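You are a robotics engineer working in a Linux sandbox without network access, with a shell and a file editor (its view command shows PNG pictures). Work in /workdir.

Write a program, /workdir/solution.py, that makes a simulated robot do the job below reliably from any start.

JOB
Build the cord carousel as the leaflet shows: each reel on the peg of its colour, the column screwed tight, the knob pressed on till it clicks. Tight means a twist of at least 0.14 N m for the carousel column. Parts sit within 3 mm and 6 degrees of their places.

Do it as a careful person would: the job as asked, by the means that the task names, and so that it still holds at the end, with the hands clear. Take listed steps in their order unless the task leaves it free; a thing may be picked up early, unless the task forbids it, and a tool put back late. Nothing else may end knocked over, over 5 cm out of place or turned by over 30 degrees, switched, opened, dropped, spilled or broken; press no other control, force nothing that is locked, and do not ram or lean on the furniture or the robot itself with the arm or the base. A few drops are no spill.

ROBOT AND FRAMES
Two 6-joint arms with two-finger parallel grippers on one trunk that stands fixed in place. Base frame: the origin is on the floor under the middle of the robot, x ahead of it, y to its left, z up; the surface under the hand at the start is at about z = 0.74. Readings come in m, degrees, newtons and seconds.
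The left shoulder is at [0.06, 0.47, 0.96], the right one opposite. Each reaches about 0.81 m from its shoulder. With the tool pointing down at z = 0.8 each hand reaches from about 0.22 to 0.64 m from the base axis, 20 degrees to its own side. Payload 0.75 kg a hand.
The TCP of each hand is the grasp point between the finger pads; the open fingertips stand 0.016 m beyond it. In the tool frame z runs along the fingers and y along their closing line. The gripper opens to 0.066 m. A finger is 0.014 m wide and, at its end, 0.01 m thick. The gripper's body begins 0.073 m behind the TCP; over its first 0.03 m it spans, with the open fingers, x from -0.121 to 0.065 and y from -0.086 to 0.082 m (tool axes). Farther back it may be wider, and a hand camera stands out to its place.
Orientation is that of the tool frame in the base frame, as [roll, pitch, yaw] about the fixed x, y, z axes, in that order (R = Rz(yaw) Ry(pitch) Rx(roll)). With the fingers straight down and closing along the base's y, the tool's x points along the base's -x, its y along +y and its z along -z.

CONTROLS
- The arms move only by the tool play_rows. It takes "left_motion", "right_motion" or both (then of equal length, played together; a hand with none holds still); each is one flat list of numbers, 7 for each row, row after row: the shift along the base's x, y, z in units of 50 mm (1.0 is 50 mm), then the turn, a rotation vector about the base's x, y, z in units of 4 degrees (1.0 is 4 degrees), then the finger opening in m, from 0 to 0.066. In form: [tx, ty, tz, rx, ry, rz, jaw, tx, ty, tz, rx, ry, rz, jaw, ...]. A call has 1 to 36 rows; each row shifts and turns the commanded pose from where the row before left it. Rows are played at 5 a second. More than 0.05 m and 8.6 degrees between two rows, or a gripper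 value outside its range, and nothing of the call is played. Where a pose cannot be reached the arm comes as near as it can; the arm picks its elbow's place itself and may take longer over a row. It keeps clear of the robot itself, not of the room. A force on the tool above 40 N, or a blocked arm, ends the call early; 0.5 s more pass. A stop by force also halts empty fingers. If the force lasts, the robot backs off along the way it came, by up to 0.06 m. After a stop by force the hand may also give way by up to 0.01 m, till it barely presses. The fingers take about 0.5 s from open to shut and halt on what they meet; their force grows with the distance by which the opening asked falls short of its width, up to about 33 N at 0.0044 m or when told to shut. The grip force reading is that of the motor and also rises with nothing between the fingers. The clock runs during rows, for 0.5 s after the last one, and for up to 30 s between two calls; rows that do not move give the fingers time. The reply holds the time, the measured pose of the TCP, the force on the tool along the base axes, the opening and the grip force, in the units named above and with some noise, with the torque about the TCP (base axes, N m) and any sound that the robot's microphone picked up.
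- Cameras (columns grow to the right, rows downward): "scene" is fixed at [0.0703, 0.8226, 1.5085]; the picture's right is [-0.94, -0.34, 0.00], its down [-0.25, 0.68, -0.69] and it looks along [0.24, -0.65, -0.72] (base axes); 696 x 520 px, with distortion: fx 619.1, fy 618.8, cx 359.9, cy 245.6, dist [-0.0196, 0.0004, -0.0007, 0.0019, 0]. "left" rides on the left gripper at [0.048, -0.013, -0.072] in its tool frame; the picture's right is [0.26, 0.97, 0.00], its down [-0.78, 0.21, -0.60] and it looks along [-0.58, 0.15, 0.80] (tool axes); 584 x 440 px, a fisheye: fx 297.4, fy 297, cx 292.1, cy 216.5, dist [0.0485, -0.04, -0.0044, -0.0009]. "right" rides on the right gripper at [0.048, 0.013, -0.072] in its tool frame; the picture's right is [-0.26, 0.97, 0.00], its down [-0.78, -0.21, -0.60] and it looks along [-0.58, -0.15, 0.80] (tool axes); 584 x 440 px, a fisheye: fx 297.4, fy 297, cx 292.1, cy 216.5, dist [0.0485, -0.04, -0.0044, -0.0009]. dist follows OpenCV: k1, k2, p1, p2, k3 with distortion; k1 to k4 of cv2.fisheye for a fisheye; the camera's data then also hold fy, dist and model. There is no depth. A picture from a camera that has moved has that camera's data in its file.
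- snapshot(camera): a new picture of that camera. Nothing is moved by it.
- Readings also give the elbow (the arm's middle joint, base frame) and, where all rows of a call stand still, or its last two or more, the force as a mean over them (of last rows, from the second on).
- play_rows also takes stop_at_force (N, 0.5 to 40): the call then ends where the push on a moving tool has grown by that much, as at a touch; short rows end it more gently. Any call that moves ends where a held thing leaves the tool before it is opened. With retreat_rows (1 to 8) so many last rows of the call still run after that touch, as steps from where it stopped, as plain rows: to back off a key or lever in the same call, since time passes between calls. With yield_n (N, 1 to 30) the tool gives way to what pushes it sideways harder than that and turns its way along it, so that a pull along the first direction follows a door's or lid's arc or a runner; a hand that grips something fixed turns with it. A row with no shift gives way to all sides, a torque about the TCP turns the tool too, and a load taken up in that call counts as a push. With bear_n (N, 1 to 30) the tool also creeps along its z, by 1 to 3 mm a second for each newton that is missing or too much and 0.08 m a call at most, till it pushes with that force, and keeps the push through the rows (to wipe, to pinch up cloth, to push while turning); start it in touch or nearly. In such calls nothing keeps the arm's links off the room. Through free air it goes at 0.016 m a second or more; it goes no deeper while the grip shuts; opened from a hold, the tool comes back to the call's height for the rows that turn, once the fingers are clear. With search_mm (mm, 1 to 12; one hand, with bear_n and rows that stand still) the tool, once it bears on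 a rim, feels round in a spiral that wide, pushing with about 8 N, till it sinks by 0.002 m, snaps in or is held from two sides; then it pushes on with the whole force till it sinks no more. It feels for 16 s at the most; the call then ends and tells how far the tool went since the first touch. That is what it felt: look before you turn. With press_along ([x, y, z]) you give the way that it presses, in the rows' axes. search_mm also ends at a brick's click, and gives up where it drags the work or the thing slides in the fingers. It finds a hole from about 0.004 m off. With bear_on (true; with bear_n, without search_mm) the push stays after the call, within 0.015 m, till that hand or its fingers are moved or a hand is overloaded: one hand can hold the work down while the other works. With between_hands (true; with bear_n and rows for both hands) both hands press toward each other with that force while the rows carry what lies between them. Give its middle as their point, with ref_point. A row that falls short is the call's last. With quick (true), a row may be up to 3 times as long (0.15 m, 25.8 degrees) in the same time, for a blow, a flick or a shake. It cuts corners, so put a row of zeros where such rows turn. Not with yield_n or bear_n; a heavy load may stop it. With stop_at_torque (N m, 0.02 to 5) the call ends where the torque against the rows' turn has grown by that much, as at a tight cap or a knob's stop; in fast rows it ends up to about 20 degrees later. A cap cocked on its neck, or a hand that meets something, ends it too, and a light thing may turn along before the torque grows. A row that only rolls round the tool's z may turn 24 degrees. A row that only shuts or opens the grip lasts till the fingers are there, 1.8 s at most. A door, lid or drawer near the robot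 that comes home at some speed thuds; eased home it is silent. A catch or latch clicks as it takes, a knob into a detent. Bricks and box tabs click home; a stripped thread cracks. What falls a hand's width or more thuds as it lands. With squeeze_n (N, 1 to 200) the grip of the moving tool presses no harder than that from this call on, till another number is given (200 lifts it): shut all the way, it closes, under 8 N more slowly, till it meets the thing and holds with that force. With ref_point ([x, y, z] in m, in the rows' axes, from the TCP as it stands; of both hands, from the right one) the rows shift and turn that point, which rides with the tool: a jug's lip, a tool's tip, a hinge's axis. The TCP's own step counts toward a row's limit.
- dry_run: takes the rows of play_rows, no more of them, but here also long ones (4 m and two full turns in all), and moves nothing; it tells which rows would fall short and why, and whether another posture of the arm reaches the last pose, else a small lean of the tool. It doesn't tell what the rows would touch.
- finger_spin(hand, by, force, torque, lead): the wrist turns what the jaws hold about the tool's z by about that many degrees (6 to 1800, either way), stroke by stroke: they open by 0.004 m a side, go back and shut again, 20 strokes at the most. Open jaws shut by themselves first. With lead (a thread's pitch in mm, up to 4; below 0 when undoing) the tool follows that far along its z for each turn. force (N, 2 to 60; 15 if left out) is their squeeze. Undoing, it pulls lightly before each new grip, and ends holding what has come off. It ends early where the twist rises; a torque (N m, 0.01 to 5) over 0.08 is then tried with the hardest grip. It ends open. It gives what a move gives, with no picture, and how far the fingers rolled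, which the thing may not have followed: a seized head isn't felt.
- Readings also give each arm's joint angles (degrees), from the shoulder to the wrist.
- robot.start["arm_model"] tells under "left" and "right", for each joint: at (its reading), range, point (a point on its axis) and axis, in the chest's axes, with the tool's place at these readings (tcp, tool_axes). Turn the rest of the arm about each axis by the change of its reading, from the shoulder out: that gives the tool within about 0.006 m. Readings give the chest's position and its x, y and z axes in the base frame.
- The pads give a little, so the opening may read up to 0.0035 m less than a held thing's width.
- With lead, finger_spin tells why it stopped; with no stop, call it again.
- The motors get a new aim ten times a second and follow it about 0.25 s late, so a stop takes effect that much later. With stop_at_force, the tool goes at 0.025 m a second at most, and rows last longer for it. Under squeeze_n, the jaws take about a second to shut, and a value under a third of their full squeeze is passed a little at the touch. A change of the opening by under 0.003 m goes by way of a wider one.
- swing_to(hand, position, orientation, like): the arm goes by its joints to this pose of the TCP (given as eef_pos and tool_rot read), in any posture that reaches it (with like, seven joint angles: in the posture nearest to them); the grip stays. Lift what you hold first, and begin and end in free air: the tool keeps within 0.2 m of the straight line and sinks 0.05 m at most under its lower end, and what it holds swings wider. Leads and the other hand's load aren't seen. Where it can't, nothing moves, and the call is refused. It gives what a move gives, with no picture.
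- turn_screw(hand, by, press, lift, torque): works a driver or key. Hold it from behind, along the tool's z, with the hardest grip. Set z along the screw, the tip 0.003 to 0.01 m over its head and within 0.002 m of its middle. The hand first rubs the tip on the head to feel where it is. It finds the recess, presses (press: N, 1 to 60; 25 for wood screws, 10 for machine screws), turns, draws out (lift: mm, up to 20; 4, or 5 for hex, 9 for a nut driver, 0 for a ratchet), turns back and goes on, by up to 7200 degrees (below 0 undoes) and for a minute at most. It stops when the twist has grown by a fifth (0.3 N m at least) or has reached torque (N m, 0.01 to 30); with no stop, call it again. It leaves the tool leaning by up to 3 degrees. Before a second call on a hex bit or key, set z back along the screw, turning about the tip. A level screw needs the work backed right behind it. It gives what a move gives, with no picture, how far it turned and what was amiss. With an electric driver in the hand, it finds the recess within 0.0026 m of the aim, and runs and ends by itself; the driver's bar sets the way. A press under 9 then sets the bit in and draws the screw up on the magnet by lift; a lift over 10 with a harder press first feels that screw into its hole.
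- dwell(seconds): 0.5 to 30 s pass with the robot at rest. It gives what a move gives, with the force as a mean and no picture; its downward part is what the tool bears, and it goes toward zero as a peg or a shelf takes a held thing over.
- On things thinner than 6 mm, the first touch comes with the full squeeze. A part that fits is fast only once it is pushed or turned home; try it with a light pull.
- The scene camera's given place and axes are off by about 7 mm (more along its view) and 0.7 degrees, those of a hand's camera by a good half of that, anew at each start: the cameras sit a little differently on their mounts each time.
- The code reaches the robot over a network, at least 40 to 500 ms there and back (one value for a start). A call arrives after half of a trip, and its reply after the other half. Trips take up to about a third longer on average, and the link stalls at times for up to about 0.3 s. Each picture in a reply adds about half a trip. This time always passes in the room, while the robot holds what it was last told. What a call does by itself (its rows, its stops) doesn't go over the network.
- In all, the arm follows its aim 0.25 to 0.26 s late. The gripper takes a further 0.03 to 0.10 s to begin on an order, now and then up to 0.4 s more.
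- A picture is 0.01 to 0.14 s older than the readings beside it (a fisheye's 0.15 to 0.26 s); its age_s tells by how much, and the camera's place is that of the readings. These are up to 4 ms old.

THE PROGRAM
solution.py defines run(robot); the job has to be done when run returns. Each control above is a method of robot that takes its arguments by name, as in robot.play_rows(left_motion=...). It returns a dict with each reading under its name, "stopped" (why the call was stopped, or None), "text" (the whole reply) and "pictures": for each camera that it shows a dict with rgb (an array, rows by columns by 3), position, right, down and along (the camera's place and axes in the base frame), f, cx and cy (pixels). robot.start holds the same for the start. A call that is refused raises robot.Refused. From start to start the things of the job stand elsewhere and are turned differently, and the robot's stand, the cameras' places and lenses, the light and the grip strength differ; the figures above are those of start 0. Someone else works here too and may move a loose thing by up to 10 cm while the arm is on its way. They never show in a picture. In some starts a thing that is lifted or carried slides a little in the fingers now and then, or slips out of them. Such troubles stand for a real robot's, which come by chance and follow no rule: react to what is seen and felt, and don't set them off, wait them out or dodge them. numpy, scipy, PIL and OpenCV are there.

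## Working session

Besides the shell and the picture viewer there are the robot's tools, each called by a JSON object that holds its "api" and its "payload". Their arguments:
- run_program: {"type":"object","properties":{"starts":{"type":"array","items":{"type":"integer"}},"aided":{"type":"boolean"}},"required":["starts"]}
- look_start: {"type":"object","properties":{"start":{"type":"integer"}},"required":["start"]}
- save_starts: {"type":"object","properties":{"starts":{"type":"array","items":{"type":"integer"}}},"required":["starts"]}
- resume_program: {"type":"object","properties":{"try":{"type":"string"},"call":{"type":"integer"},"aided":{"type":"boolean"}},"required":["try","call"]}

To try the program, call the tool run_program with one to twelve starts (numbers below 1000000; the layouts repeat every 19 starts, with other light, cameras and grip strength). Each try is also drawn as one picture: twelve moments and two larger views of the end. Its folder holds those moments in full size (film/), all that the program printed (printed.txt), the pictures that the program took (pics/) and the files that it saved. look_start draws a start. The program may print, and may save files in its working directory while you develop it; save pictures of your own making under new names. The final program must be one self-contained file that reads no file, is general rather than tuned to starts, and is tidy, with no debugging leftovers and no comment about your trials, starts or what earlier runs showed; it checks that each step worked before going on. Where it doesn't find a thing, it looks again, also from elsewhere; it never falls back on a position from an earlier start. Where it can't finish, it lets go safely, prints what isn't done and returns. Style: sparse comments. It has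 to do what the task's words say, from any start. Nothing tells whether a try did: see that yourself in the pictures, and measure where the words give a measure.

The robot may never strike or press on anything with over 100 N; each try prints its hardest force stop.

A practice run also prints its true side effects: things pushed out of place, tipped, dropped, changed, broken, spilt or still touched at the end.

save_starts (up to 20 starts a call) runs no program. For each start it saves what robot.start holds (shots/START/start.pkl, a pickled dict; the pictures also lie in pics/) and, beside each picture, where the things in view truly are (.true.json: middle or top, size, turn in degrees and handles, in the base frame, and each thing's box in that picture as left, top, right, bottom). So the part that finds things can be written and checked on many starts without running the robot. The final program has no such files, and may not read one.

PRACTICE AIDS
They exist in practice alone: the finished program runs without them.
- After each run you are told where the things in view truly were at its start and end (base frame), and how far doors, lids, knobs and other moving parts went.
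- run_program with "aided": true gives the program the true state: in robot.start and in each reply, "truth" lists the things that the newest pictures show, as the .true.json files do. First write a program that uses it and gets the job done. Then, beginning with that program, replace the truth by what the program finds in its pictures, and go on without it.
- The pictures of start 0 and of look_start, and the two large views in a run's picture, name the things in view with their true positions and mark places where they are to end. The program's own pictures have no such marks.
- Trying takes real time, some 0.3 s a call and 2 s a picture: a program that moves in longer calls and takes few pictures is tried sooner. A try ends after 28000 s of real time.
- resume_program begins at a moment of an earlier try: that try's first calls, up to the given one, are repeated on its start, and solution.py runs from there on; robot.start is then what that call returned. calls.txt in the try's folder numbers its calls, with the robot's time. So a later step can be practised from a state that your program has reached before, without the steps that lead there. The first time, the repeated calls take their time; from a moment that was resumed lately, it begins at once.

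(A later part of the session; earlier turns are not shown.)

```bash
cd /workdir && ls && wc -l src/*.py && cat src/a_arm.py src/b_hand.py src/d_views.py
```

```text
V4_0.pkl
V4_10.pkl
V4_7.pkl
ba.py
ba2.py
ba3.py
design.py
dev.py
e1.py
e2.py
e3.py
e4.py
em.py
em2.py
explib.py
fing.py
fr0.npy
fr7.npy
geo.py
h1.py
h2.py
kin.py
l1.py
lay.py
mont.py
o0.txt
o1.txt
o10.txt
o7.txt
off.py
pics
runs
shots
solution.py
src
st.py
st2.py
st3.py
start0
t1.py
t2.py
t3.py
tints.pkl
v
x1.py
  121 src/a_arm.py
   99 src/b_hand.py
  472 src/c_see.py
   12 src/d_views.py
  704 total
"""Builds the cord carousel with two soft arms and their hand cameras. Units: metres and degrees."""
import cv2
import numpy as np
from scipy.optimize import least_squares, linear_sum_assignment
from scipy.spatial.transform import Rotation

TABLE = 0.74
OPEN = 0.066
UP = np.array([0.0, 0.0, 1.0])
DOWN = np.diag([-1.0, 1.0, -1.0])
norm = np.linalg.norm


class Trouble(Exception):
    """A step did not work out."""


def rx(a):
    c, s = np.cos(np.radians(a)), np.sin(np.radians(a))
    return np.array([[1, 0, 0], [0, c, -s], [0, s, c]])


def ry(a):
    c, s = np.cos(np.radians(a)), np.sin(np.radians(a))
    return np.array([[c, 0, s], [0, 1, 0], [-s, 0, c]])


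def rz(a):
    c, s = np.cos(np.radians(a)), np.sin(np.radians(a))
    return np.array([[c, -s, 0], [s, c, 0], [0, 0, 1]])


def turn(vector):
    return cv2.Rodrigues(np.radians(np.asarray(vector, float)))[0]


def turn_of(R):
    return Rotation.from_matrix(R).as_rotvec(degrees=True)


def wrap(a, period=360):
    return (a + period / 2) % period - period / 2


def bearing(v):
    return np.degrees(np.arctan2(v[1], v[0]))


def tool(heading, tilt):
    """Fingers down and closing level, leaning outward by tilt toward heading."""
    return rz(heading) @ ry(-tilt) @ DOWN


# ---------------------------------------------------------------- arms

UPPER, OFFSET, FORE, HAND = 0.3, 0.0596, 0.3, 0.2
LIMITS = np.array([[-175, 175], [-104, 70], [2, 178], [-175, 175], [-105, 126], [-175, 175]])
FLANGE = ry(90)


class Arm:
    """Kinematics. The errors are joint zeros (6), base pose (6) and camera mount (6), in degrees and mm."""

    def __init__(self, side):
        self.side = side
        self.sign = 1 if side == "right" else -1
        self.shoulder = np.array([0.06, -0.47 * self.sign, 0.96])
        self.errors = np.zeros(18)
        self.mount = np.array([0.0483, 0.0129 * self.sign, -0.0721]), rz(90 + 14.85 * self.sign) @ rx(-36.67)

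    def forward(self, q):
        R = rz(self.sign * q[0]) @ ry(q[1])
        p = self.shoulder + R @ [OFFSET, 0, UPPER]
        R = R @ ry(q[2] - 90)
        p = p + FORE * R[:, 0]
        R = R @ rx(self.sign * q[3]) @ ry(q[4]) @ rx(self.sign * q[5])
        return p + HAND * R[:, 0], R @ FLANGE

    def inverse(self, p, R):
        w = p - HAND * R[:, 2] - self.shoulder
        upper, d = np.hypot(UPPER, OFFSET), norm(w)
        crook = np.degrees(np.arctan2(OFFSET, UPPER))
        at_shoulder = np.degrees(np.arccos(np.clip((upper**2 + d**2 - FORE**2) / (2 * upper * d), -1, 1)))
        at_elbow = np.degrees(np.arccos(np.clip((upper**2 + FORE**2 - d**2) / (2 * upper * FORE), -1, 1)))
        q1 = np.degrees(np.arctan2(np.hypot(w[0], w[1]), w[2])) - at_shoulder - crook
        q2 = 180 - at_elbow + crook
        M = (rz(bearing(w)) @ ry(q1 + q2 - 90)).T @ R @ FLANGE.T
        q3, q4, q5 = np.degrees([np.arctan2(M[1, 0], -M[2, 0]), np.arccos(np.clip(M[0, 0], -1, 1)),
                                 np.arctan2(M[0, 1], M[0, 2])])
        return np.array([self.sign * bearing(w), q1, q2, self.sign * q3, q4, self.sign * q5])

    def pose(self, q, errors=None):
        """Where the tool truly is at these joint readings."""
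        e = self.errors if errors is None else errors
        p, R = self.forward(q + e[:6])
        B = turn(e[9:12])
        return B @ (p - self.shoulder) + self.shoulder + e[6:9] / 1000, B @ R

    def joints(self, p, R):
        """The joint readings at which the tool truly is at this pose."""
        e = self.errors
        B = turn(e[9:12])
        return self.inverse(B.T @ (p - self.shoulder - e[6:9] / 1000) + self.shoulder, B.T @ R) - e[:6]

    def lens(self, errors=None):
        e = self.errors if errors is None else errors
        return self.mount[0] + e[12:15] / 1000, turn(e[15:18]) @ self.mount[1]

    def camera(self, q, errors=None):
        p, R = self.pose(q, errors)
        place, axes = self.lens(errors)
        return p + R @ place, R @ axes

    def slack(self, p, R):
        """Degrees left to the nearest joint limit, straight elbow or straight wrist."""
        q = self.joints(p, R)
        return min((q - LIMITS[:, 0]).min() - 5, (LIMITS[:, 1] - q).min() - 5,
                   q[2] - 28, q[2] + self.errors[2] - 26, q[4] - 15)

    def heading(self, p):
        return bearing(np.asarray(p)[:2] - self.shoulder[:2])


class Hand(Arm):
    """Moves an arm to true poses. The command leads each joint by what gravity and friction hold it back."""

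    def __init__(self, robot, side):
        super().__init__(side)
        self.robot = robot
        self.jaw = OPEN
        self.aim = None
        self.held = None
        self.learned = np.zeros((2, 6))
        self.read(robot.start)

    def read(self, reply):
        self.reply = reply
        R = Rotation.from_euler("xyz", reply[self.side + "_tool_rot"], degrees=True).as_matrix()
        self.q = self.inverse(np.array(reply[self.side + "_eef_pos"]), R)
        self.p, self.R = self.pose(self.q)
        self.opening = reply[self.side + "_opening"]

    def lags(self, q):
        """Reading minus command of each joint while it turns backward and forward."""
        forearm = FORE * np.sin(np.radians(q[1] + q[2]))
        reach = forearm + OFFSET * np.cos(np.radians(q[1])) + UPPER * np.sin(np.radians(q[1]))
        sag = np.array([0, 2.9 * reach - 0.3, 1.4 * forearm, 0, 0.05, 0])
        friction = np.array([0.1, 0.1 + 1.5 * reach, 0.42, 0.2, 0.22, 0.2])
        return np.array([sag + friction, sag - friction]) + self.learned

    def resync(self):
        """Gives the arm a known command again. Only in free air."""
        p, R = self.forward(self.q - self.lags(self.q).mean(0))
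        angles = Rotation.from_matrix(R).as_euler("xyz", degrees=True)
        self.read(self.robot.swing_to(hand=self.side, position=p.tolist(), orientation=angles.tolist()))
        self.aim = p, R

    def play(self, aims, **options):
        rows, (p0, R0) = [], self.aim
        for p, R in aims:
            n = int(max(norm(p - p0) / 0.049, norm(turn_of(R @ R0.T)) / 8.5)) + 1
            rows += [[*(p - p0) / 0.05 / n, *turn_of(R @ R0.T) / 4 / n, self.jaw]] * n
            p0, R0 = p, R
        for k in range(0, len(rows), 36):
            motion = {self.side + "_motion": np.ravel(rows[k:k + 36]).tolist()}
            self.read(self.robot.play_rows(**motion, **options))
            if self.reply["stopped"] or "out of reach" in self.reply["text"]:
                self.aim = self.forward(self.q - self.lags(self.q).mean(0))
                return False
        self.aim = p0, R0
        return True

    def follow(self, poses, rest=0, free=True, **options):
        """Plays true poses, one a row."""
        q0, aims = self.q, []
        lag = self.q - self.inverse(*self.aim)
        travel = np.zeros(6)
        for pose in poses:
            q = self.joints(*pose)
            step = q - q0
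            back, forth = self.lags(q)
            share = np.clip(abs(step) / 0.04 - 0.25, 0, 1)
            lag = lag + share * (np.where(step > 0, forth, back) - lag)
            travel = np.where(step * travel > 0, travel, 0) + step
            aims.append(self.forward(q - lag))
            q0 = q
        done = self.play(aims + aims[-1:] * rest, **options)
        if done and free:
            for j in np.flatnonzero(abs(travel) > 0.05):
                way, miss = int(travel[j] > 0), np.clip(self.q[j] - q0[j], -0.6, 0.6)
                self.learned[way, j] += 0.5 * miss
                self.learned[1 - way, j] += 0.2 * miss
        return done

    def path(self, start, end, step, arc=False):
        """Poses from start to end, along a line or round the shoulder, easing in and out."""
        (p0, R0), (p1, R1) = start, end
        swing = wrap(self.heading(p1) - self.heading(p0)) if arc else 0
        near = rz(-swing) @ (p1 - self.shoulder) + self.shoulder
        spin = turn_of(R0.T @ rz(-swing) @ R1)
        length = np.hypot(norm(near - p0), np.radians(swing) * norm((p0 + near)[:2] / 2 - self.shoulder[:2]))
        n = int(1.3 * max(length / step, norm(spin) / 7, norm(turn_of(R0.T @ R1)) / 7)) + 1
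        poses = []
        for t in np.arange(1, n + 1) / n:
            t = 0.4 * t + 0.6 * t * t * (3 - 2 * t)
            Z = rz(t * swing)
            poses.append((Z @ (p0 + t * (near - p0) - self.shoulder) + self.shoulder, Z @ R0 @ turn(t * spin)))
        return poses

    def move(self, p, R=None, step=0.04, arc=False, **options):
        end = np.asarray(p, float), self.R if R is None else R
        return self.follow(self.path((self.p, self.R), end, step, arc), **options)

    def settle(self, p, R, point, tolerance, tries=4):
        """Corrects until a point that rides with the tool is within tolerance of its aim, seen from above."""
        for k in range(tries + 1):
            miss = self.p + self.R @ point - p - R @ point
            if k == tries or (norm(miss[:2]) < tolerance and abs(miss[2]) < 0.001 + tolerance):
                return norm(miss[:2])
            self.follow([(p, R)], rest=1)

# x, y, z of the tool, its heading beyond the arm's own, its tilt
SURVEY = {
    "right": [(0.26, 0.0, 0.99, -40, -10), (0.36, 0.0, 0.95, 40, 20), (0.44, -0.14, 0.97, 40, 35),
              (0.37, -0.11, 0.91, 70, -10), (0.5, -0.21, 0.98, 10, -10), (0.5, -0.12, 0.99, -30, 20),
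              (0.42, -0.08, 0.96, -70, 25), (0.42, -0.26, 0.98, -70, -10), (0.31, -0.23, 0.99, -30, -15),
              (0.18, -0.22, 0.95, 0, -10), (0.41, -0.35, 0.99, -10, -15)],
    "left": [(0.3, 0.19, 0.93, 40, -10), (0.31, 0.03, 0.99, 50, -15), (0.46, 0.05, 0.97, 70, 25),
             (0.39, 0.14, 0.96, -40, 25), (0.45, 0.18, 0.96, -60, 30), (0.46, 0.34, 1.0, 0, -20),
             (0.49, 0.44, 0.99, 30, -20), (0.44, 0.43, 0.95, 30, 35), (0.46, 0.43, 0.95, -30, 15),
             (0.29, 0.4, 0.99, -20, -10), (0.26, 0.46, 0.99, 10, -20)],
}
```

```bash
cd /workdir && cat src/c_see.py
```

```text
# ---------------------------------------------------------------- parts

# Turned profiles as (radius, height) in mm. A third number of 1 marks a corner that shows only
# as an outline, 2 one that does not show.
PROFILES = {
    "foot": [(77.4, 1), (77.4, 12.7), (20, 21.5, 2), (6, 22, 2), (6, 54), (3.9, 56, 2), (3.9, 68.4), (3, 69.3, 1),
             (0, 69.3, 2)],
    "ring": [(18, 0), (18, 10), (6.6, 10)],
    "large": [(96, 0), (96, 8), (14, 8), (14, 24), (6.2, 24)],
    "small": [(90, 0), (90, 8), (14, 8), (14, 24), (6.2, 24)],
    "peg": [(15, 8), (15, 29.6, 1), (13.3, 33.9, 1), (0, 33.9, 2)],
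    "reel": [(24, 1), (23.9, 44.5, 2), (24.5, 44.6), (24.5, 46, 1), (16.2, 46)],
    "column": [(14, 0), (14, 43.5, 2), (18, 50, 1), (18, 56), (6, 56), (6, 92, 1), (4.6, 93.5), (0, 93.5, 2)],
    "knob": [(12.6, 0), (12.6, 9.5, 2), (16.6, 17.7, 1), (16.6, 35, 1), (13, 41, 1), (0, 42, 2)],
}
SHAPE = {kind: np.array([c[:2] for c in profile]) / 1000 for kind, profile in PROFILES.items()}
CORNER = {kind: np.array([(*c, 0)[2] for c in profile]) for kind, profile in PROFILES.items()}
PEG_CIRCLE, PLATE = 0.063, 0.008
TIERS = {"large": ("red", "orange", "yellow", "pink", "white"), "small": ("green", "teal", "blue", "purple", "black")}
# Finger sections along the tool's z: z, x from, x to, y from and y to beyond half the opening.
FINGER = np.array([(16, -2, 4, 0, 2), (0, -7, 8, 1, 8), (-20, -15, 12, 3, 17), (-32, -20, 15, 4.5, 22),
                   (-40, -23, 18, 5, 23), (-48, -26, 25, 6, 24), (-58, -30, 25, 7, 25),
                   (-73, -36, 12, 8.5, 27)]) / 1000


class Part:
    """A part: p is the middle of its underside, R's z its axis and, on a turntable, R's x the first peg."""

    def __init__(self, kind, p, R=None, colour=None):
        self.kind, self.colour = kind, colour
        self.p = np.array(p, float)
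        self.R = np.eye(3) if R is None else R
        self.radius, self.height = SHAPE[kind].max(0)
        self.pegs, self.loaded = [], set()
        self.fitted = False

    def __str__(self):
        return {"reel": f"{self.colour} reel", "large": "large turntable", "small": "small turntable"}.get(
            self.kind, self.kind)

    def peg(self, k):
        return self.p + self.R @ rz(72 * k) @ [PEG_CIRCLE, 0, 0]

    def pieces(self):
        return [(self.kind, self.p)] + [("reel", self.peg(k) + PLATE * self.R[:, 2]) if k in self.loaded
                                        else ("peg", self.peg(k)) for k in range(5 * (self.kind in TIERS))]

    def lean(self):
        return np.degrees(np.arccos(np.clip(self.R[2, 2], -1, 1)))


def contour(kind, eye, step):
    """Points and tangents of the corners and outlines of a turned piece that face the eye."""
    shape, far, toward = SHAPE[kind], np.hypot(eye[0], eye[1]) + 1e-9, np.arctan2(eye[1], eye[0])
    side = np.diff(shape, axis=0)
    normal = np.c_[side[:, 1], -side[:, 0]] / norm(side, axis=1)[:, None]
    rows = []
    for k, (r, z) in enumerate(shape):
        if CORNER[kind][k] == 2:
            continue
        a = np.linspace(0, 2 * np.pi, int(np.clip(2 * np.pi * r / step, 10, 140)), endpoint=False)
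        faces = sum(n[0] * (far * np.cos(a - toward) - r) + n[1] * (eye[2] - z) > 0 for n in normal[max(k - 1, 0):k + 1])
        a = a[faces == 1] if CORNER[kind][k] else a[faces > 0]
        rows.append(np.c_[r * np.cos(a), r * np.sin(a), 0 * a + z, -np.sin(a), np.cos(a), 0 * a])
    for (r, z), (dr, dz), n in zip(shape, side, normal):
        grazing = (r - n[1] / n[0] * (eye[2] - z)) / far if n[0] > 0.2 else 1
        count = round(dz / step)
        if abs(grazing) < 1 and count:
            t = (np.arange(count)[:, None] + 0.5) / count
            for a in toward + np.arccos(grazing) * np.array([-1, 1]):
                along = np.array([dr * np.cos(a), dr * np.sin(a), dz])
                rows.append(np.c_[[r * np.cos(a), r * np.sin(a), z] + t * along, 0 * t + along / norm(along)])
    rows = np.vstack(rows)
    return rows[:, :3], rows[:, 3:]


def shaded(points, eye, kind):
    """Which points a turned piece hides from the eye, all in the piece's own frame."""
    hidden, ray, skin = np.zeros(len(points), bool), eye - points, 4e-4
    rise = np.where(abs(ray[:, 2]) < 1e-9, 1e-9, ray[:, 2])
    for (r0, z0), (r1, z1) in zip(SHAPE[kind], SHAPE[kind][1:]):
        if z1 - z0 < 2.2 * skin:
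            continue
        ends = (np.array([[z0 + skin], [z1 - skin]]) - points[:, 2]) / rise
        first, last = np.maximum(ends.min(0), 0), np.minimum(ends.max(0), 1)
        slope = (r1 - r0) / (z1 - z0)
        r, dr = r0 - skin + slope * (points[:, 2] - z0), slope * rise
        a = (ray[:, :2] ** 2).sum(1) - dr**2
        b = (points[:, :2] * ray[:, :2]).sum(1) - r * dr
        c = (points[:, :2] ** 2).sum(1) - r**2
        t = np.array([first, last, np.clip(-b / np.where(abs(a) < 1e-12, 1e-12, a), first, np.maximum(first, last))])
        hidden |= (last > first) & ((a * t * t + 2 * b * t + c).min(0) < 0)
    return hidden


# ---------------------------------------------------------------- pictures

def edge_field(image, blur, floor):
    """Twice the angle of each edge as a complex number, of length near 1 on any clear edge."""
    image = cv2.GaussianBlur(image, (0, 0), blur)
    gx, gy = cv2.Sobel(image, -1, 1, 0, scale=1 / 8), cv2.Sobel(image, -1, 0, 1, scale=1 / 8)
    xx, yy, xy = (cv2.transform(product, np.ones((1, 3))) for product in (gx * gx, gy * gy, gx * gy))
    return ((xx - yy + 2j * xy) / (xx + yy + floor)).astype(np.complex64)


class View:
    """A picture of a hand's fisheye camera."""

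    def __init__(self, hand, picture):
        self.hand, self.opening = hand, hand.opening
        self.image = picture["rgb"].astype(np.float32)
        self.f, self.c = np.array([picture["f"], picture["fy"]]), np.array([picture["cx"], picture["cy"]])
        self.k = np.array(picture["dist"])
        R = camera_axes(picture) @ hand.mount[1].T
        self.q = hand.inverse(picture["position"] - R @ hand.mount[0], R)
        self.fix = np.zeros(6)
        self.fields = {}
        self.place()
        self.mask()

    def place(self):
        p, R = self.hand.camera(self.q)
        self.p, self.R = p + self.fix[:3] / 1000, turn(self.fix[3:]) @ R

    def mask(self, margin=5):
        """Marks the pixels clear of the fingers and of the lens's rim."""
        p, R = self.hand.lens()
        clear = np.zeros(self.image.shape[:2], np.uint8)
        cv2.circle(clear, self.c.astype(int).tolist(), 303, 1, -1)
        for side in (-1, 1):
            rims = [self.pixels((np.array([(x, side * (self.opening / 2 + y), z) for x in np.linspace(x0, x1, 4)
                                           for y in (y0, y1)]) - p) @ R) for z, x0, x1, y0, y1 in FINGER]
            for a, b in zip(rims, rims[1:]):
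                cv2.fillConvexPoly(clear, cv2.convexHull(np.vstack([a, b]).astype(np.int32)), 0)
        disc = cv2.getStructuringElement(cv2.MORPH_ELLIPSE, (2 * margin + 1,) * 2)
        self.clear = cv2.erode(clear, disc, borderType=cv2.BORDER_CONSTANT, borderValue=0) > 0
        self.fields = {}

    def pixels(self, X):
        off = np.hypot(X[..., 0], X[..., 1]) + 1e-12
        t = np.arctan2(off, X[..., 2])
        t2, k = np.minimum(t, 1.2) ** 2, self.k
        return X[..., :2] * (t * (1 + t2 * (k[0] + t2 * (k[1] + t2 * (k[2] + t2 * k[3])))) / off)[..., None] * self.f + self.c

    def project(self, points):
        return self.pixels((points - self.p) @ self.R)

    def at(self, layer, uv):
        return layer[np.clip(uv[..., 1] + 0.5, 0, len(layer) - 1).astype(int),
                     np.clip(uv[..., 0] + 0.5, 0, layer.shape[1] - 1).astype(int)]

    def field(self, blur):
        if blur not in self.fields:
            self.fields[blur] = edge_field(self.image, blur, 40 / blur) * self.clear
        return self.fields[blur]

    def sees(self, points, parts):
        """Which points are in the clear of the picture and not behind a part."""
        seen = self.at(self.clear, self.project(points))
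        rays = (points - self.p) / norm(points - self.p, axis=1)[:, None]
        for part in parts:
            for kind, p in part.pieces():
                r, h = SHAPE[kind].max(0)
                middle = p + part.R[:, 2] * h / 2 - self.p
                near = seen & (middle @ middle - (rays @ middle) ** 2 < r * r + h * h / 4)
                if near.any():
                    seen[near] = ~shaded((points[near] - p) @ part.R, (self.p - p) @ part.R, kind)
        return seen

    def outline(self, parts, scene, spacing=4):
        """The parts' edges that should show: points, pixels, normals and the index of the part."""
        rows = [np.zeros((0, 7))]
        for index, part in enumerate(parts):
            for kind, p in part.pieces():
                if norm(p - self.p) < 0.6:
                    points, along = contour(kind, (self.p - p) @ part.R, spacing * norm(p - self.p) / self.f[0])
                    rows.append(np.c_[p + points @ part.R.T, along @ part.R.T, np.full(len(points), index)])
        rows = np.vstack(rows)
        rows = rows[self.sees(rows[:, :3], scene)]
        uv = self.project(rows[:, :3])
        along = self.project(rows[:, :3] + 1e-4 * rows[:, 3:6]) - uv
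        return rows[:, :3], uv, along[:, ::-1] * [1, -1] / norm(along, axis=1)[:, None], rows[:, 6].astype(int)

    def edges(self, uv, normals, reach):
        """How far along each normal the likeliest edge lies, and its contrast."""
        steps = np.arange(-reach - 1.5, reach + 1.6, 0.5)
        line = uv[:, None] + steps[:, None] * normals[:, None]
        across = (normals[:, ::-1] * [-1, 1])[:, None]
        profile = sum(cv2.remap(self.image, (line + k * across).astype(np.float32), None, cv2.INTER_CUBIC,
                                borderMode=cv2.BORDER_REPLICATE) for k in (-1.2, 0, 1.2))
        slope = norm(profile[:, 4:] + profile[:, 3:-1] - profile[:, 1:-3] - profile[:, :-4], axis=2) / 9
        a, b, c, steps = slope[:, :-2], slope[:, 1:-1], slope[:, 2:], steps[3:-3]
        merit = ((b >= a) & (b >= c)) * np.sqrt(b) * np.exp(-0.5 * (steps / reach) ** 2)
        best = np.arange(len(uv)), merit.argmax(1)
        a, b, c = a[best], b[best], c[best]
        return steps[best[1]] + 0.5 * np.clip(0.5 * (a - c) / np.minimum(a - 2 * b + c, -1e-6), -0.5, 0.5), b * (merit[best] > 0)


def camera_axes(picture):
    u, _, vt = np.linalg.svd(np.array([picture["right"], picture["down"], picture["along"]]).T)
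    return u @ vt


def match(views, part, scene):
    """How well the pictures show a part's edges (about 0 for clutter, 1 at best), and on how many points."""
    scores = [np.zeros(0)]
    for view in views:
        _, uv, n, _ = view.outline([part], scene)
        scores.append((view.at(view.field(1.0), uv) * (n[:, 0] - 1j * n[:, 1]) ** 2).real)
    scores = np.concatenate(scores)
    return scores.sum() / (len(scores) + 10), len(scores)


def seek(views, part, scene, spread):
    """Moves a part to where its edges match best. Spread: mm along and degrees about three axes (6 x n)."""
    lines = [(view, *view.outline([part], scene, 7)) for view in views]
    rng, best = np.random.default_rng(0), np.zeros((1, spread.shape[1]))
    for scale, blur, count in ((1, 2.0, 1200), (0.3, 2.0, 400), (0.15, 1.0, 300), (0.07, 1.0, 200)):
        tries = np.vstack([best, np.resize(best, (count, best.shape[1])) + scale * rng.normal(size=(count, best.shape[1]))])
        x = tries @ spread.T
        turns = Rotation.from_rotvec(x[:, 3:], degrees=True).as_matrix()
        merit = -0.3 * (tries**2).sum(1)
        for view, points, _, n, _ in lines:
            uv = view.project((points - part.p) @ turns.transpose(0, 2, 1) + part.p + x[:, None, :3] / 1000)
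            merit = merit + (view.at(view.field(blur), uv) @ (n[:, 0] - 1j * n[:, 1]) ** 2).real
        best = tries[np.argsort(-merit)[:16]]
    x = spread @ best[0]
    part.p, part.R = part.p + x[:3] / 1000, turn(x[3:]) @ part.R


ARM_SPREAD = np.array([1.5, 1.5, 2, 4, 3, 3] + [7] * 3 + [0.4] * 3 + [3] * 3 + [0.4] * 3)
VIEW_SPREAD = np.array([0.25] * 3 + [0.06] * 3)


def adjust(views, parts, scene, spreads, hands=(), reaches=(3, 2, 1.5)):
    """Least squares on edges: moves the parts within their spreads and, if hands are given, calibrates them."""
    starts = np.cumsum([0] + [s.shape[1] for s in spreads] + [18] * len(hands) + [6] * len(views) * bool(hands))
    blocks = [slice(a, b) for a, b in zip(starts, starts[1:])]
    x = np.zeros(starts[-1])
    for hand, block in zip(hands, blocks[len(parts):]):
        x[block] = hand.errors / ARM_SPREAD
    for reach in reaches:
        H, b = np.eye(len(x)), -x
        for v, view in enumerate(views):
            points, uv, n, index = view.outline(parts, scene)
            if not len(points):
                continue
            offset, contrast = view.edges(uv, n, reach)
            shift = np.stack([((view.project(points + 1e-5 * e) - uv) * n).sum(1) * 100 for e in np.eye(3)], 1)

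            def slopes(centre, rows=slice(None)):
                return np.c_[shift[rows], np.radians(np.cross(points[rows] - centre, shift[rows]) * 1000)]

            J = np.zeros((len(uv), len(x)))
            for i in np.unique(index):
                J[index == i, blocks[i]] = slopes(parts[i].p, index == i) @ spreads[i]
            if hands:
                hand = view.hand
                p, R = hand.camera(view.q)
                moved = [hand.camera(view.q, hand.errors + 1e-3 * e) for e in np.diag(ARM_SPREAD)]
                chain = np.array([[*(a - p) * 1000, *turn_of(A @ R.T)] for a, A in moved]).T * 1000
                J[:, blocks[len(parts) + hands.index(hand)]] = -slopes(view.p) @ chain
                J[:, blocks[len(parts) + len(hands) + v]] = -slopes(view.p) * VIEW_SPREAD
            weight = np.clip((contrast - 4) / 20, 0, 1) / (1 + (4 * offset / reach) ** 2)
            H, b = H + J.T @ (J * weight[:, None]), b + J.T @ (weight * offset)
        step = np.linalg.solve(H, b)
        x = x + step
        for part, spread, block in zip(parts, spreads, blocks):
            d = spread @ step[block]
            part.p, part.R = part.p + d[:3] / 1000, turn(d[3:]) @ part.R
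        for hand, block in zip(hands, blocks[len(parts):]):
            hand.errors = x[block] * ARM_SPREAD
        for view, block in zip(views, blocks[len(parts) + len(hands):]):
            view.fix = x[block] * VIEW_SPREAD
            view.place()


def sliding(part, mm, degrees=0):
    """The spread of a part that stands level."""
    return np.diag([mm, mm, 0, 0, 0, degrees])[:, [0, 1, 5][:2 + (part.kind in TIERS and degrees > 0)]]


# ---------------------------------------------------------------- search

CELL = 0.0015
GRID = np.stack(np.meshgrid(0.12 + CELL * np.arange(464), -0.52 + CELL * np.arange(832), indexing="ij"), -1)
BLOCKS = cv2.resize(GRID, None, fx=1 / 8, fy=1 / 8, interpolation=cv2.INTER_AREA)
# The height of a part's plainest circles, and their radii.
CIRCLES = {"foot": (0.0127, 0.0774), "large": (0.008, 0.096), "small": (0.008, 0.09), "reel": (0.046, 0.0245, 0.0162),
           "ring": (0.01, 0.018, 0.0066), "column": (0.055, 0.018), "knob": (0.033, 0.0168)}


def circle_votes(view, kind):
    """For each cell of the table: how well a part's circles show there, and what share of them is in view."""
    height, *radii = CIRCLES[kind]
    n, out = int(radii[0] / CELL) + 3, np.zeros((2, *GRID.shape[:2]), np.float32)
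    points = np.dstack([BLOCKS, np.full(BLOCKS.shape[:2], TABLE + height)])
    uv = view.project(points).astype(np.float32)
    steep = ((view.p[2] - points[..., 2]) / norm(points - view.p, axis=2) > 0.45) & view.at(view.clear, uv)
    if not steep.any():
        return out
    rows, cols = (slice(max(k.min() - 1 - n // 16, 0), k.max() + 2 + n // 16) for k in np.nonzero(steep))
    uv = cv2.resize(uv[rows, cols], None, fx=8, fy=8)
    seen = cv2.remap(view.clear.astype(np.float32), uv, None, cv2.INTER_NEAREST)
    seen *= cv2.resize(cv2.dilate(steep[rows, cols].astype(np.float32), None), None, fx=8, fy=8)
    field = edge_field(cv2.remap(view.image, uv, None, cv2.INTER_LINEAR), 1.0, 40) * seen
    z = np.arange(-n, n + 1) + 1j * np.arange(-n, n + 1)[:, None]
    ring = sum(np.exp(-((abs(z) - r / CELL) / 0.8) ** 2) for r in radii)
    ring, angle = ring / ring.sum(), 2 * np.angle(z)
    layers = [cv2.filter2D(layer, -1, ring * weight, borderType=cv2.BORDER_CONSTANT)
              for layer, weight in ((field.real, np.cos(angle)), (field.imag, np.sin(angle)), (seen, 1))]
    out[:, 8 * rows.start:8 * rows.stop, 8 * cols.start:8 * cols.stop] = layers[0] + layers[1], layers[2]
    return out


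def peaks(score, count, least, apart):
    found, score = [], score.copy()
    while len(found) < count and score.max() > least:
        i, j = np.unravel_index(score.argmax(), score.shape)
        found.append(GRID[i, j])
        cv2.circle(score, (int(j), int(i)), int(apart / CELL), 0, -1)
    return found


def flanged(view, centre):
    """Whether a white ring with a darker hole, like a reel's top, shows round this point."""
    a = np.radians(np.arange(0, 360, 20))
    ring, hole = (view.at(view.image, view.project(centre + r * np.c_[np.cos(a), np.sin(a), 0 * a])).min(1)
                  for r in (0.0203, 0.009))
    return np.percentile(ring, 25) > max(1.12 * np.median(hole), 0.97 * np.percentile(view.image[view.clear].min(1), 70))


def rough_calibration(views, hands):
    """Finds joint zeros under which the pictures agree on where the reels stand."""
    top, rays, owner = TABLE + CIRCLES["reel"][0], [], []
    for v, view in enumerate(views):
        votes, share = circle_votes(view, "reel")
        for xy in peaks(votes / np.maximum(share, 0.8), 10, 0.35, 0.05):
            if flanged(view, np.array([*xy, top])):
                rays.append(([*xy, top] - view.p) @ view.R)
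                owner.append(v)
    if len(rays) < 12:
        raise Trouble("the reels are not to be seen")
    rays, owner = np.array(rays), np.array(owner)

    def spots(x):
        cameras = [v.hand.camera(v.q, np.r_[x.reshape(2, 9)[hands.index(v.hand)] * ARM_SPREAD[:9], np.zeros(9)])
                   for v in views]
        p, R = (np.array(c)[owner] for c in zip(*cameras))
        d = np.einsum("nij,nj->ni", R, rays)
        return p[:, :2] + d[:, :2] * ((top - p[:, 2]) / d[:, 2])[:, None]

    x = np.zeros(18)
    for scale in (0.03, 0.02, 0.012, 0.007, 0.004, 0.003):
        s = spots(x)
        gaps = norm(s[:, None] - s, axis=2)
        i, j = np.nonzero((gaps < min(0.06, 5 * scale)) & (owner[:, None] < owner))
        weight = 1 / np.hypot(gaps[i, j], scale)[:, None]

        def misfit(x):
            s = spots(x)
            return np.r_[((s[i] - s[j]) * weight).ravel(), 0.5 * x]

        x = least_squares(misfit, x, max_nfev=4).x
    for hand, e in zip(hands, x.reshape(2, 9)):
        hand.errors = np.r_[e * ARM_SPREAD[:9], np.zeros(9)]
    for view in views:
        view.place()
    return spots(x), owner


# Shares of red and green, and brightness, relative to the table.
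TINTS = {"red": (0.62, 0.19, -0.14), "orange": (0.6, 0.27, -0.1), "yellow": (0.5, 0.39, -0.06),
         "pink": (0.45, 0.25, -0.04), "white": (0.37, 0.33, -0.01), "green": (0.26, 0.48, -0.14),
         "teal": (0.17, 0.43, -0.1), "blue": (0.2, 0.27, -0.11), "purple": (0.35, 0.22, -0.11),
         "black": (0.36, 0.33, -0.2), "foot": (0.21, 0.34, -0.07), "ring": (0.51, 0.37, -0.06),
         "large": (0.46, 0.33, -0.02), "small": (0.35, 0.33, -0.06), "column": (0.44, 0.33, -0.08),
         "knob": (0.61, 0.19, -0.12)}
# Where a colour is read: a radius, and one height for a top face or several for a side.
PATCHES = {"reel": (0.0245, 0.012, 0.02, 0.028, 0.036), "ring": (0.0125, 0.01), "knob": (0.0168, 0.02, 0.026, 0.032),
           "column": (0.0142, 0.01, 0.02, 0.03), "foot": (0.05, 0.018), "large": (0.035, 0.008),
           "small": (0.035, 0.008), "peg": (0.007, 0.034)}


def tint(views, kind, p, R, scene):
    radius, *heights = PATCHES[kind]
    a, z = (g.ravel() for g in np.meshgrid(np.radians(np.arange(0, 360, 15)), heights))
    out = np.c_[np.cos(a), np.sin(a), 0 * a] @ R.T
    points, colours = p + radius * out + z[:, None] * R[:, 2], []
    for view in views:
        ray = view.p - points
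        seen = view.sees(points, scene) & (norm(ray, axis=1) < 0.5)
        if len(heights) > 1:
            seen &= (ray * out).sum(1) > 0.2 * norm(ray, axis=1)
        colours.extend(view.at(view.image, view.project(points[seen])) / view.hand.table_colour + 0.03)
    if len(colours) < 6:
        return None
    colour = np.median(colours, 0)
    return np.r_[colour[:2] / colour.sum(), 0.15 * np.log(colour.mean()) - 0.06 * (kind == "peg")]


def unlike(seen, name):
    return 0.0 if seen is None else norm((seen - TINTS[name]) * [1, 1.5, 0.7])


def name_colours(tints, names):
    order = linear_sum_assignment([[unlike(t, name) for name in names] for t in tints])[1]
    return [names[k] for k in order]


def grade(views, part, scene):
    """The match of edges, less what speaks against the part's colour."""
    views = best_views(views, part, 6)
    seen = tint(views, part.kind, part.p, part.R, scene)
    names = [part.kind] if part.kind != "reel" else [part.colour] if part.colour else TIERS["large"] + TIERS["small"]
    return match(views, part, scene)[0] - 6 * max(0, min(unlike(seen, name) for name in names) - 0.06)


def best_views(views, part, count):
    a = np.radians(np.arange(0, 360, 30))
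    rim = part.p + np.c_[part.radius * np.cos(a), part.radius * np.sin(a), part.height * (np.arange(12) % 2)] @ part.R.T
    return sorted(views, key=lambda v: -v.at(v.clear, v.project(rim)).mean() ** 2 / norm(v.p - part.p))[:count]


def proposals(views, kind, scene, count, colour=None):
    """Likely places of a part that stands on the table, as (grade, part), the best first."""
    votes, share = sum(circle_votes(view, kind) for view in views)
    score, radius = votes / (np.maximum(share, 0.5) + 0.2), SHAPE[kind][:, 0].max()
    for other in scene:
        if other.p[2] < TABLE + 0.02:
            score[norm(GRID - other.p[:2], axis=2) < other.radius + radius - 0.006] = 0
    found = []
    for xy in peaks(score, count, 0.2, radius):
        twins = [Part(kind, [*xy, TABLE], rz(a), colour) for a in range(0, 72 if kind in TIERS else 1, 4)]
        near = best_views(views, twins[0], 4)
        part = max(twins, key=lambda twin: match(near[:2], twin, [twin])[0])
        seek(near, part, scene + [part], sliding(part, 2, 2))
        found.append((grade(views, part, scene + [part]), part))
    return sorted(found, key=lambda f: -f[0])


def read_scene(views, hands):
    """Calibrates both arms and finds every part."""
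    rough_calibration(views, hands)
    table = np.array([(x, y, TABLE) for x in np.arange(0.3, 0.6, 0.02) for y in np.arange(-0.3, 0.5, 0.02)])
    parts = []
    for kinds in (["reel"], ["foot", "small", "large"], ["ring", "column", "knob"]):
        for hand in hands:
            hand.table_colour = np.median(np.vstack([v.at(v.image, v.project(table[v.sees(table, parts)]))
                                                     for v in views if v.hand is hand]), 0)
        for kind in kinds:
            count = 10 if kind == "reel" else 1
            found = [part for merit, part in proposals(views, kind, parts, count + 3)[:count] if merit > 0.3]
            if len(found) < count:
                raise Trouble(f"no {kind} found" if count == 1 else "a reel is missing")
            parts += found
        adjust(views, parts, parts, [sliding(part, 10, 5) for part in parts], hands,
               (2.5, 1.5) if "ring" in kinds else (6, 4, 3))
        for view in views:
            view.mask()
    reels = parts[:10]
    tints = [tint(views, "reel", reel.p, reel.R, parts) for reel in reels]
    for reel, seen, colour in zip(reels, tints, name_colours(tints, TIERS["large"] + TIERS["small"])):
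        reel.colour = colour
        if seen is None or unlike(seen, colour) > 0.12:
            raise Trouble(f"the {reel} is not to be made out")
    for part in parts:
        if part.kind in TIERS:
            part.pegs = name_colours([tint(views, "peg", part.peg(k), part.R, parts) for k in range(5)], TIERS[part.kind])
    return parts
```

```bash
cd /workdir && cat dev.py x1.py off.py t2.py mont.py lay.py
```

```text
import pickle, time, traceback
np.set_printoptions(precision=2,suppress=True,linewidth=200)
LOG=[]
class Spy:
    def __init__(s,r): s.r=r; s.start=r.start; s.Refused=r.Refused; LOG.append(('start',{},r.start))
    def __getattr__(s,n):
        def f(**k):
            x=getattr(s.r,n)(**k); LOG.append((n,k,x)); return x
        return f
def dump():
    out=[]
    for e in LOG:
        if isinstance(e[2],dict) and e[2].get('pictures'):
            e=(e[0],e[1],dict(e[2],pictures={c:{**p,'rgb':cv2.imencode('.png',p['rgb'])[1]} for c,p in e[2]['pictures'].items()}))
        out.append(e)
    pickle.dump(out,open('log.pkl','wb'))
def run(robot):
    robot=Spy(robot); H={s:Hand(robot,s) for s in ('left','right')}
    try:
        for h in H.values(): h.resync()
        h=H['left']; p=np.array([.3,.5,1.0]); h.move(p,tool(h.heading(p),0),arc=True)
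        for s in ('right','left'):
            h=H[s]
            for x,y,z,a,t in SURVEY[s]:
                p=np.array([x,y,z]); R=tool(h.heading(p)+a,t); ok=h.move(p,R,arc=True,rest=2)
                LOG.append(('view',dict(side=s,p=p,R=R,q=h.q,ok=ok,learned=h.learned.copy()),None))
                if not ok: print('stopped',h.reply['text'][:300]); h.resync()
                robot.snapshot(camera=s)
            p=np.array([.3,-.5*h.sign,1.0]); h.move(p,tool(h.heading(p),0),arc=True)
        rng=np.random.default_rng(int(abs(robot.start['truth'][0]['centre'][0])*1e4)); h=H['left']
        p=np.array([.42,.12,.9]); h.move(p,tool(h.heading(p),0),arc=True); c0=h.inverse(*h.aim); d=np.zeros(6); mid=c0+(h.q-c0-h.lags(h.q).mean(0))
        for k in range(24):
            d=.5*d+rng.normal(size=6)*[.2,.8,.45,.25,.3,.25]; q0=h.q; c=h.inverse(*h.aim); h.play([h.forward(mid+d)]*2)
            LOG.append(('step',dict(q0=q0,c0=c,c=mid+d,q=h.q,lags=h.lags(h.q)),None))
    finally: dump()
import pickle,glob,sys,time,os
for f in sorted(glob.glob('src/*.py')): exec(compile(open(f).read(),f,'exec'))
from mont import mont,plot
np.set_printoptions(precision=2,suppress=True,linewidth=200)
NAME={'carousel foot':'foot','thrust ring':'ring','large turntable':'large','small turntable':'small','satin cord reel':'reel','carousel column':'column','carousel knob':'knob'}
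def log(run):
    L=pickle.load(open(f'runs/{run}/log.pkl','rb'))
    for e in L:
        if isinstance(e[2],dict):
            for p in (e[2].get('pictures') or {}).values(): p['rgb']=cv2.imdecode(p['rgb'],1)
    return L
def load(run,n=22):
    L=log(run)
    class R: start=L[0][2]
    H={s:Hand(R,s) for s in ('left','right')}; V=[]; T={}
    for name,k,r in L:
        if not isinstance(r,dict): continue
        for t in r.get('truth',[]): T[(t['name'],tuple(t['centre']))]=t
        if name=='snapshot':
            V.append(View(H[k['camera']],r['pictures'][k['camera']]))
            if len(V)==n: break
        elif 'left_opening' in r:
            for h in H.values(): h.read(r)
    return list(H.values()),V,[Part(NAME[t['name']],t['centre'][:2]+[t['foot_top_z'][0]],rz(t['yaw']-90)) for t in T.values() if t["name"] in NAME]
def draw(v,parts,scene=None,sc=1):
    im=cv2.resize(v.image[:,:,::-1].astype(np.uint8),None,fx=sc,fy=sc,interpolation=cv2.INTER_CUBIC)
    for u in v.outline(parts,scene or parts)[1]: cv2.circle(im,tuple(np.round(((u+.5)*sc-.5)*16).astype(int)),8*sc,(0,255,0),-1,cv2.LINE_AA,4)
    cv2.drawContours(im,cv2.findContours(cv2.resize(v.clear.astype(np.uint8),None,fx=sc,fy=sc),1,1)[0],-1,(255,0,255))
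    return im
RUNS=sorted(os.path.basename(f) for f in glob.glob('runs/00[67]*'))
def loadcal(run):
    H,V,T=load(run); E,S,F=pickle.load(open(f'runs/{run}/cal.pkl','rb'))
    for h,e in zip(H,E): h.errors=e
    for v,f in zip(V,F): v.fix=f; v.place(); v.mask()
    return H,V,[Part(*s) for s in S]
from off import *
_p=proposals
def proposals_(views,kind,scene,count,colour=None):
    global o
    F=_p(views,kind,scene,count,colour); n=count-3; o+=f' {kind} '+'/'.join('%.2f'%s for s,p in F[n-1:n+1]); return F
import off; off.proposals=proposals_
for run in (sys.argv[2:] or RUNS)[int(sys.argv[1])::2]:
    H,V,T=load(run); t=time.time(); o=run
    try: S=read_scene(V,H)
    except Trouble as e: print(o,e); continue
    A=np.array([p.p[:2] for p in S]); B=np.array([min((t for t in T if t.kind==p.kind),key=lambda t:norm(t.p-p.p)).p[:2] for p in S])
    a,b=A-A.mean(0),B-B.mean(0); z=np.vdot(a@[1,1j],b@[1,1j])/np.vdot(a@[1,1j],a@[1,1j]); d=abs(a@[1,1j]*z/abs(z)-b@[1,1j])*1000
    print(o,'err %.1f %.1f scale %.4f'%(d.mean(),d.max(),abs(z)),'fix',np.std([v.fix for v in V],0)[2:4],round(time.time()-t),'col %.2f'%max(unlike(tint(V,'reel',p.p,p.R,S),p.colour) for p in S[:10]),[''.join(c[0] for c in p.pegs) for p in S if p.pegs])
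    pickle.dump(([h.errors for h in H],[(p.kind,p.p,p.R) for p in S],[v.fix for v in V]),open(f'runs/{run}/cal.pkl','wb'))
import cv2,numpy as np,sys
def mont(files,cols,out,scale=1.0,labels=None):
    ims=[cv2.imread(f) if isinstance(f,str) else f for f in files]
    h=max(i.shape[0] for i in ims); w=max(i.shape[1] for i in ims)
    rows=(len(ims)+cols-1)//cols
    M=np.zeros((rows*h,cols*w,3),np.uint8)
    for k,i in enumerate(ims):
        i=i.copy()
        if labels: cv2.putText(i,str(labels[k]),(5,20),0,0.6,(0,255,255),2)
        M[k//cols*h:k//cols*h+i.shape[0],k%cols*w:k%cols*w+i.shape[1]]=i
    if scale!=1: M=cv2.resize(M,None,fx=scale,fy=scale,interpolation=cv2.INTER_AREA if scale<1 else cv2.INTER_CUBIC)
    cv2.imwrite(out,M)
def plot(series,w=300,h=260,title='',diag=False,line=True):
    im=np.full((h,w,3),255,np.uint8); X=np.concatenate([s[0] for s in series]); Y=np.concatenate([s[1] for s in series])
    x0,x1,y0,y1=X.min(),X.max()+1e-9,Y.min(),Y.max()+1e-9
    f=lambda x,y:(int(35+(x-x0)/(x1-x0)*(w-45)),int(h-20-(y-y0)/(y1-y0)*(h-40)))
    cv2.rectangle(im,f(x0,y0),f(x1,y1),(200,200,200))
    if y0<0<y1: cv2.line(im,f(x0,0),f(x1,0),(200,200,200))
    if diag: cv2.line(im,f(x0,x0),f(x1,x1),(150,150,150))
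    for (x,y),c in zip(series,[(200,0,0),(0,0,220),(0,150,0),(0,140,220),(160,0,160),(0,0,0)]*9):
        P=[f(a,b) for a,b in zip(x,y)]
        if line: cv2.polylines(im,[np.array(P)],False,c,1,cv2.LINE_AA)
        for p in P: cv2.circle(im,p,2,c,-1)
    for t,p in [('%.2g'%y1,(0,22)),('%.2g'%y0,(0,h-20)),('%.3g'%x0,(30,h-5)),('%.3g'%x1,(w-40,h-5)),(title,(60,13))]: cv2.putText(im,t,p,0,.4,(0,0,0))
    return im
import json,cv2,numpy as np
from mont import mont
def truth(s):
    T={}
    for c in ['scene','left','right']:
        for t in json.load(open(f'shots/{s}/pics/000_{c}.true.json'))['things']: T[(t['name'],tuple(t['centre']))]=t
    return list(T.values())
if __name__=='__main__':
  ims=[]
  for s in range(19):
    im=np.full((330,480,3),255,np.uint8); k=400
    f=lambda x,y:(int(260-y*k),int(330-(x-.08)*k))
    for sy in (.47,-.47): cv2.circle(im,f(.06,sy),int(.59*k),(200,200,200)); 
    for t in truth(s):
        n=t['name']; c=t['centre']
        r={'carousel foot':77,'thrust ring':18,'large turntable':96,'small turntable':90,'satin cord reel':24.5,'carousel column':18,'carousel knob':16.6}.get(n)
        col={'carousel foot':(200,80,0),'thrust ring':(0,180,220),'large turntable':(40,110,170),'small turntable':(90,90,90),'satin cord reel':(0,150,0),'carousel column':(160,0,160),'carousel knob':(0,0,255)}.get(n,(0,0,0))
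        if r: cv2.circle(im,f(*c[:2]),int(r*k/1000),col,2)
        else: cv2.putText(im,n[:8],f(*c[:2]),0,.4,col); 
        if s==0 and not r: print(t)
    cv2.putText(im,str(s),(5,20),0,.7,(0,0,0)); cv2.rectangle(im,(0,0),(479,329),(0,0,0)); ims.append(im)
  mont(ims,4,'v/lay.png')
```

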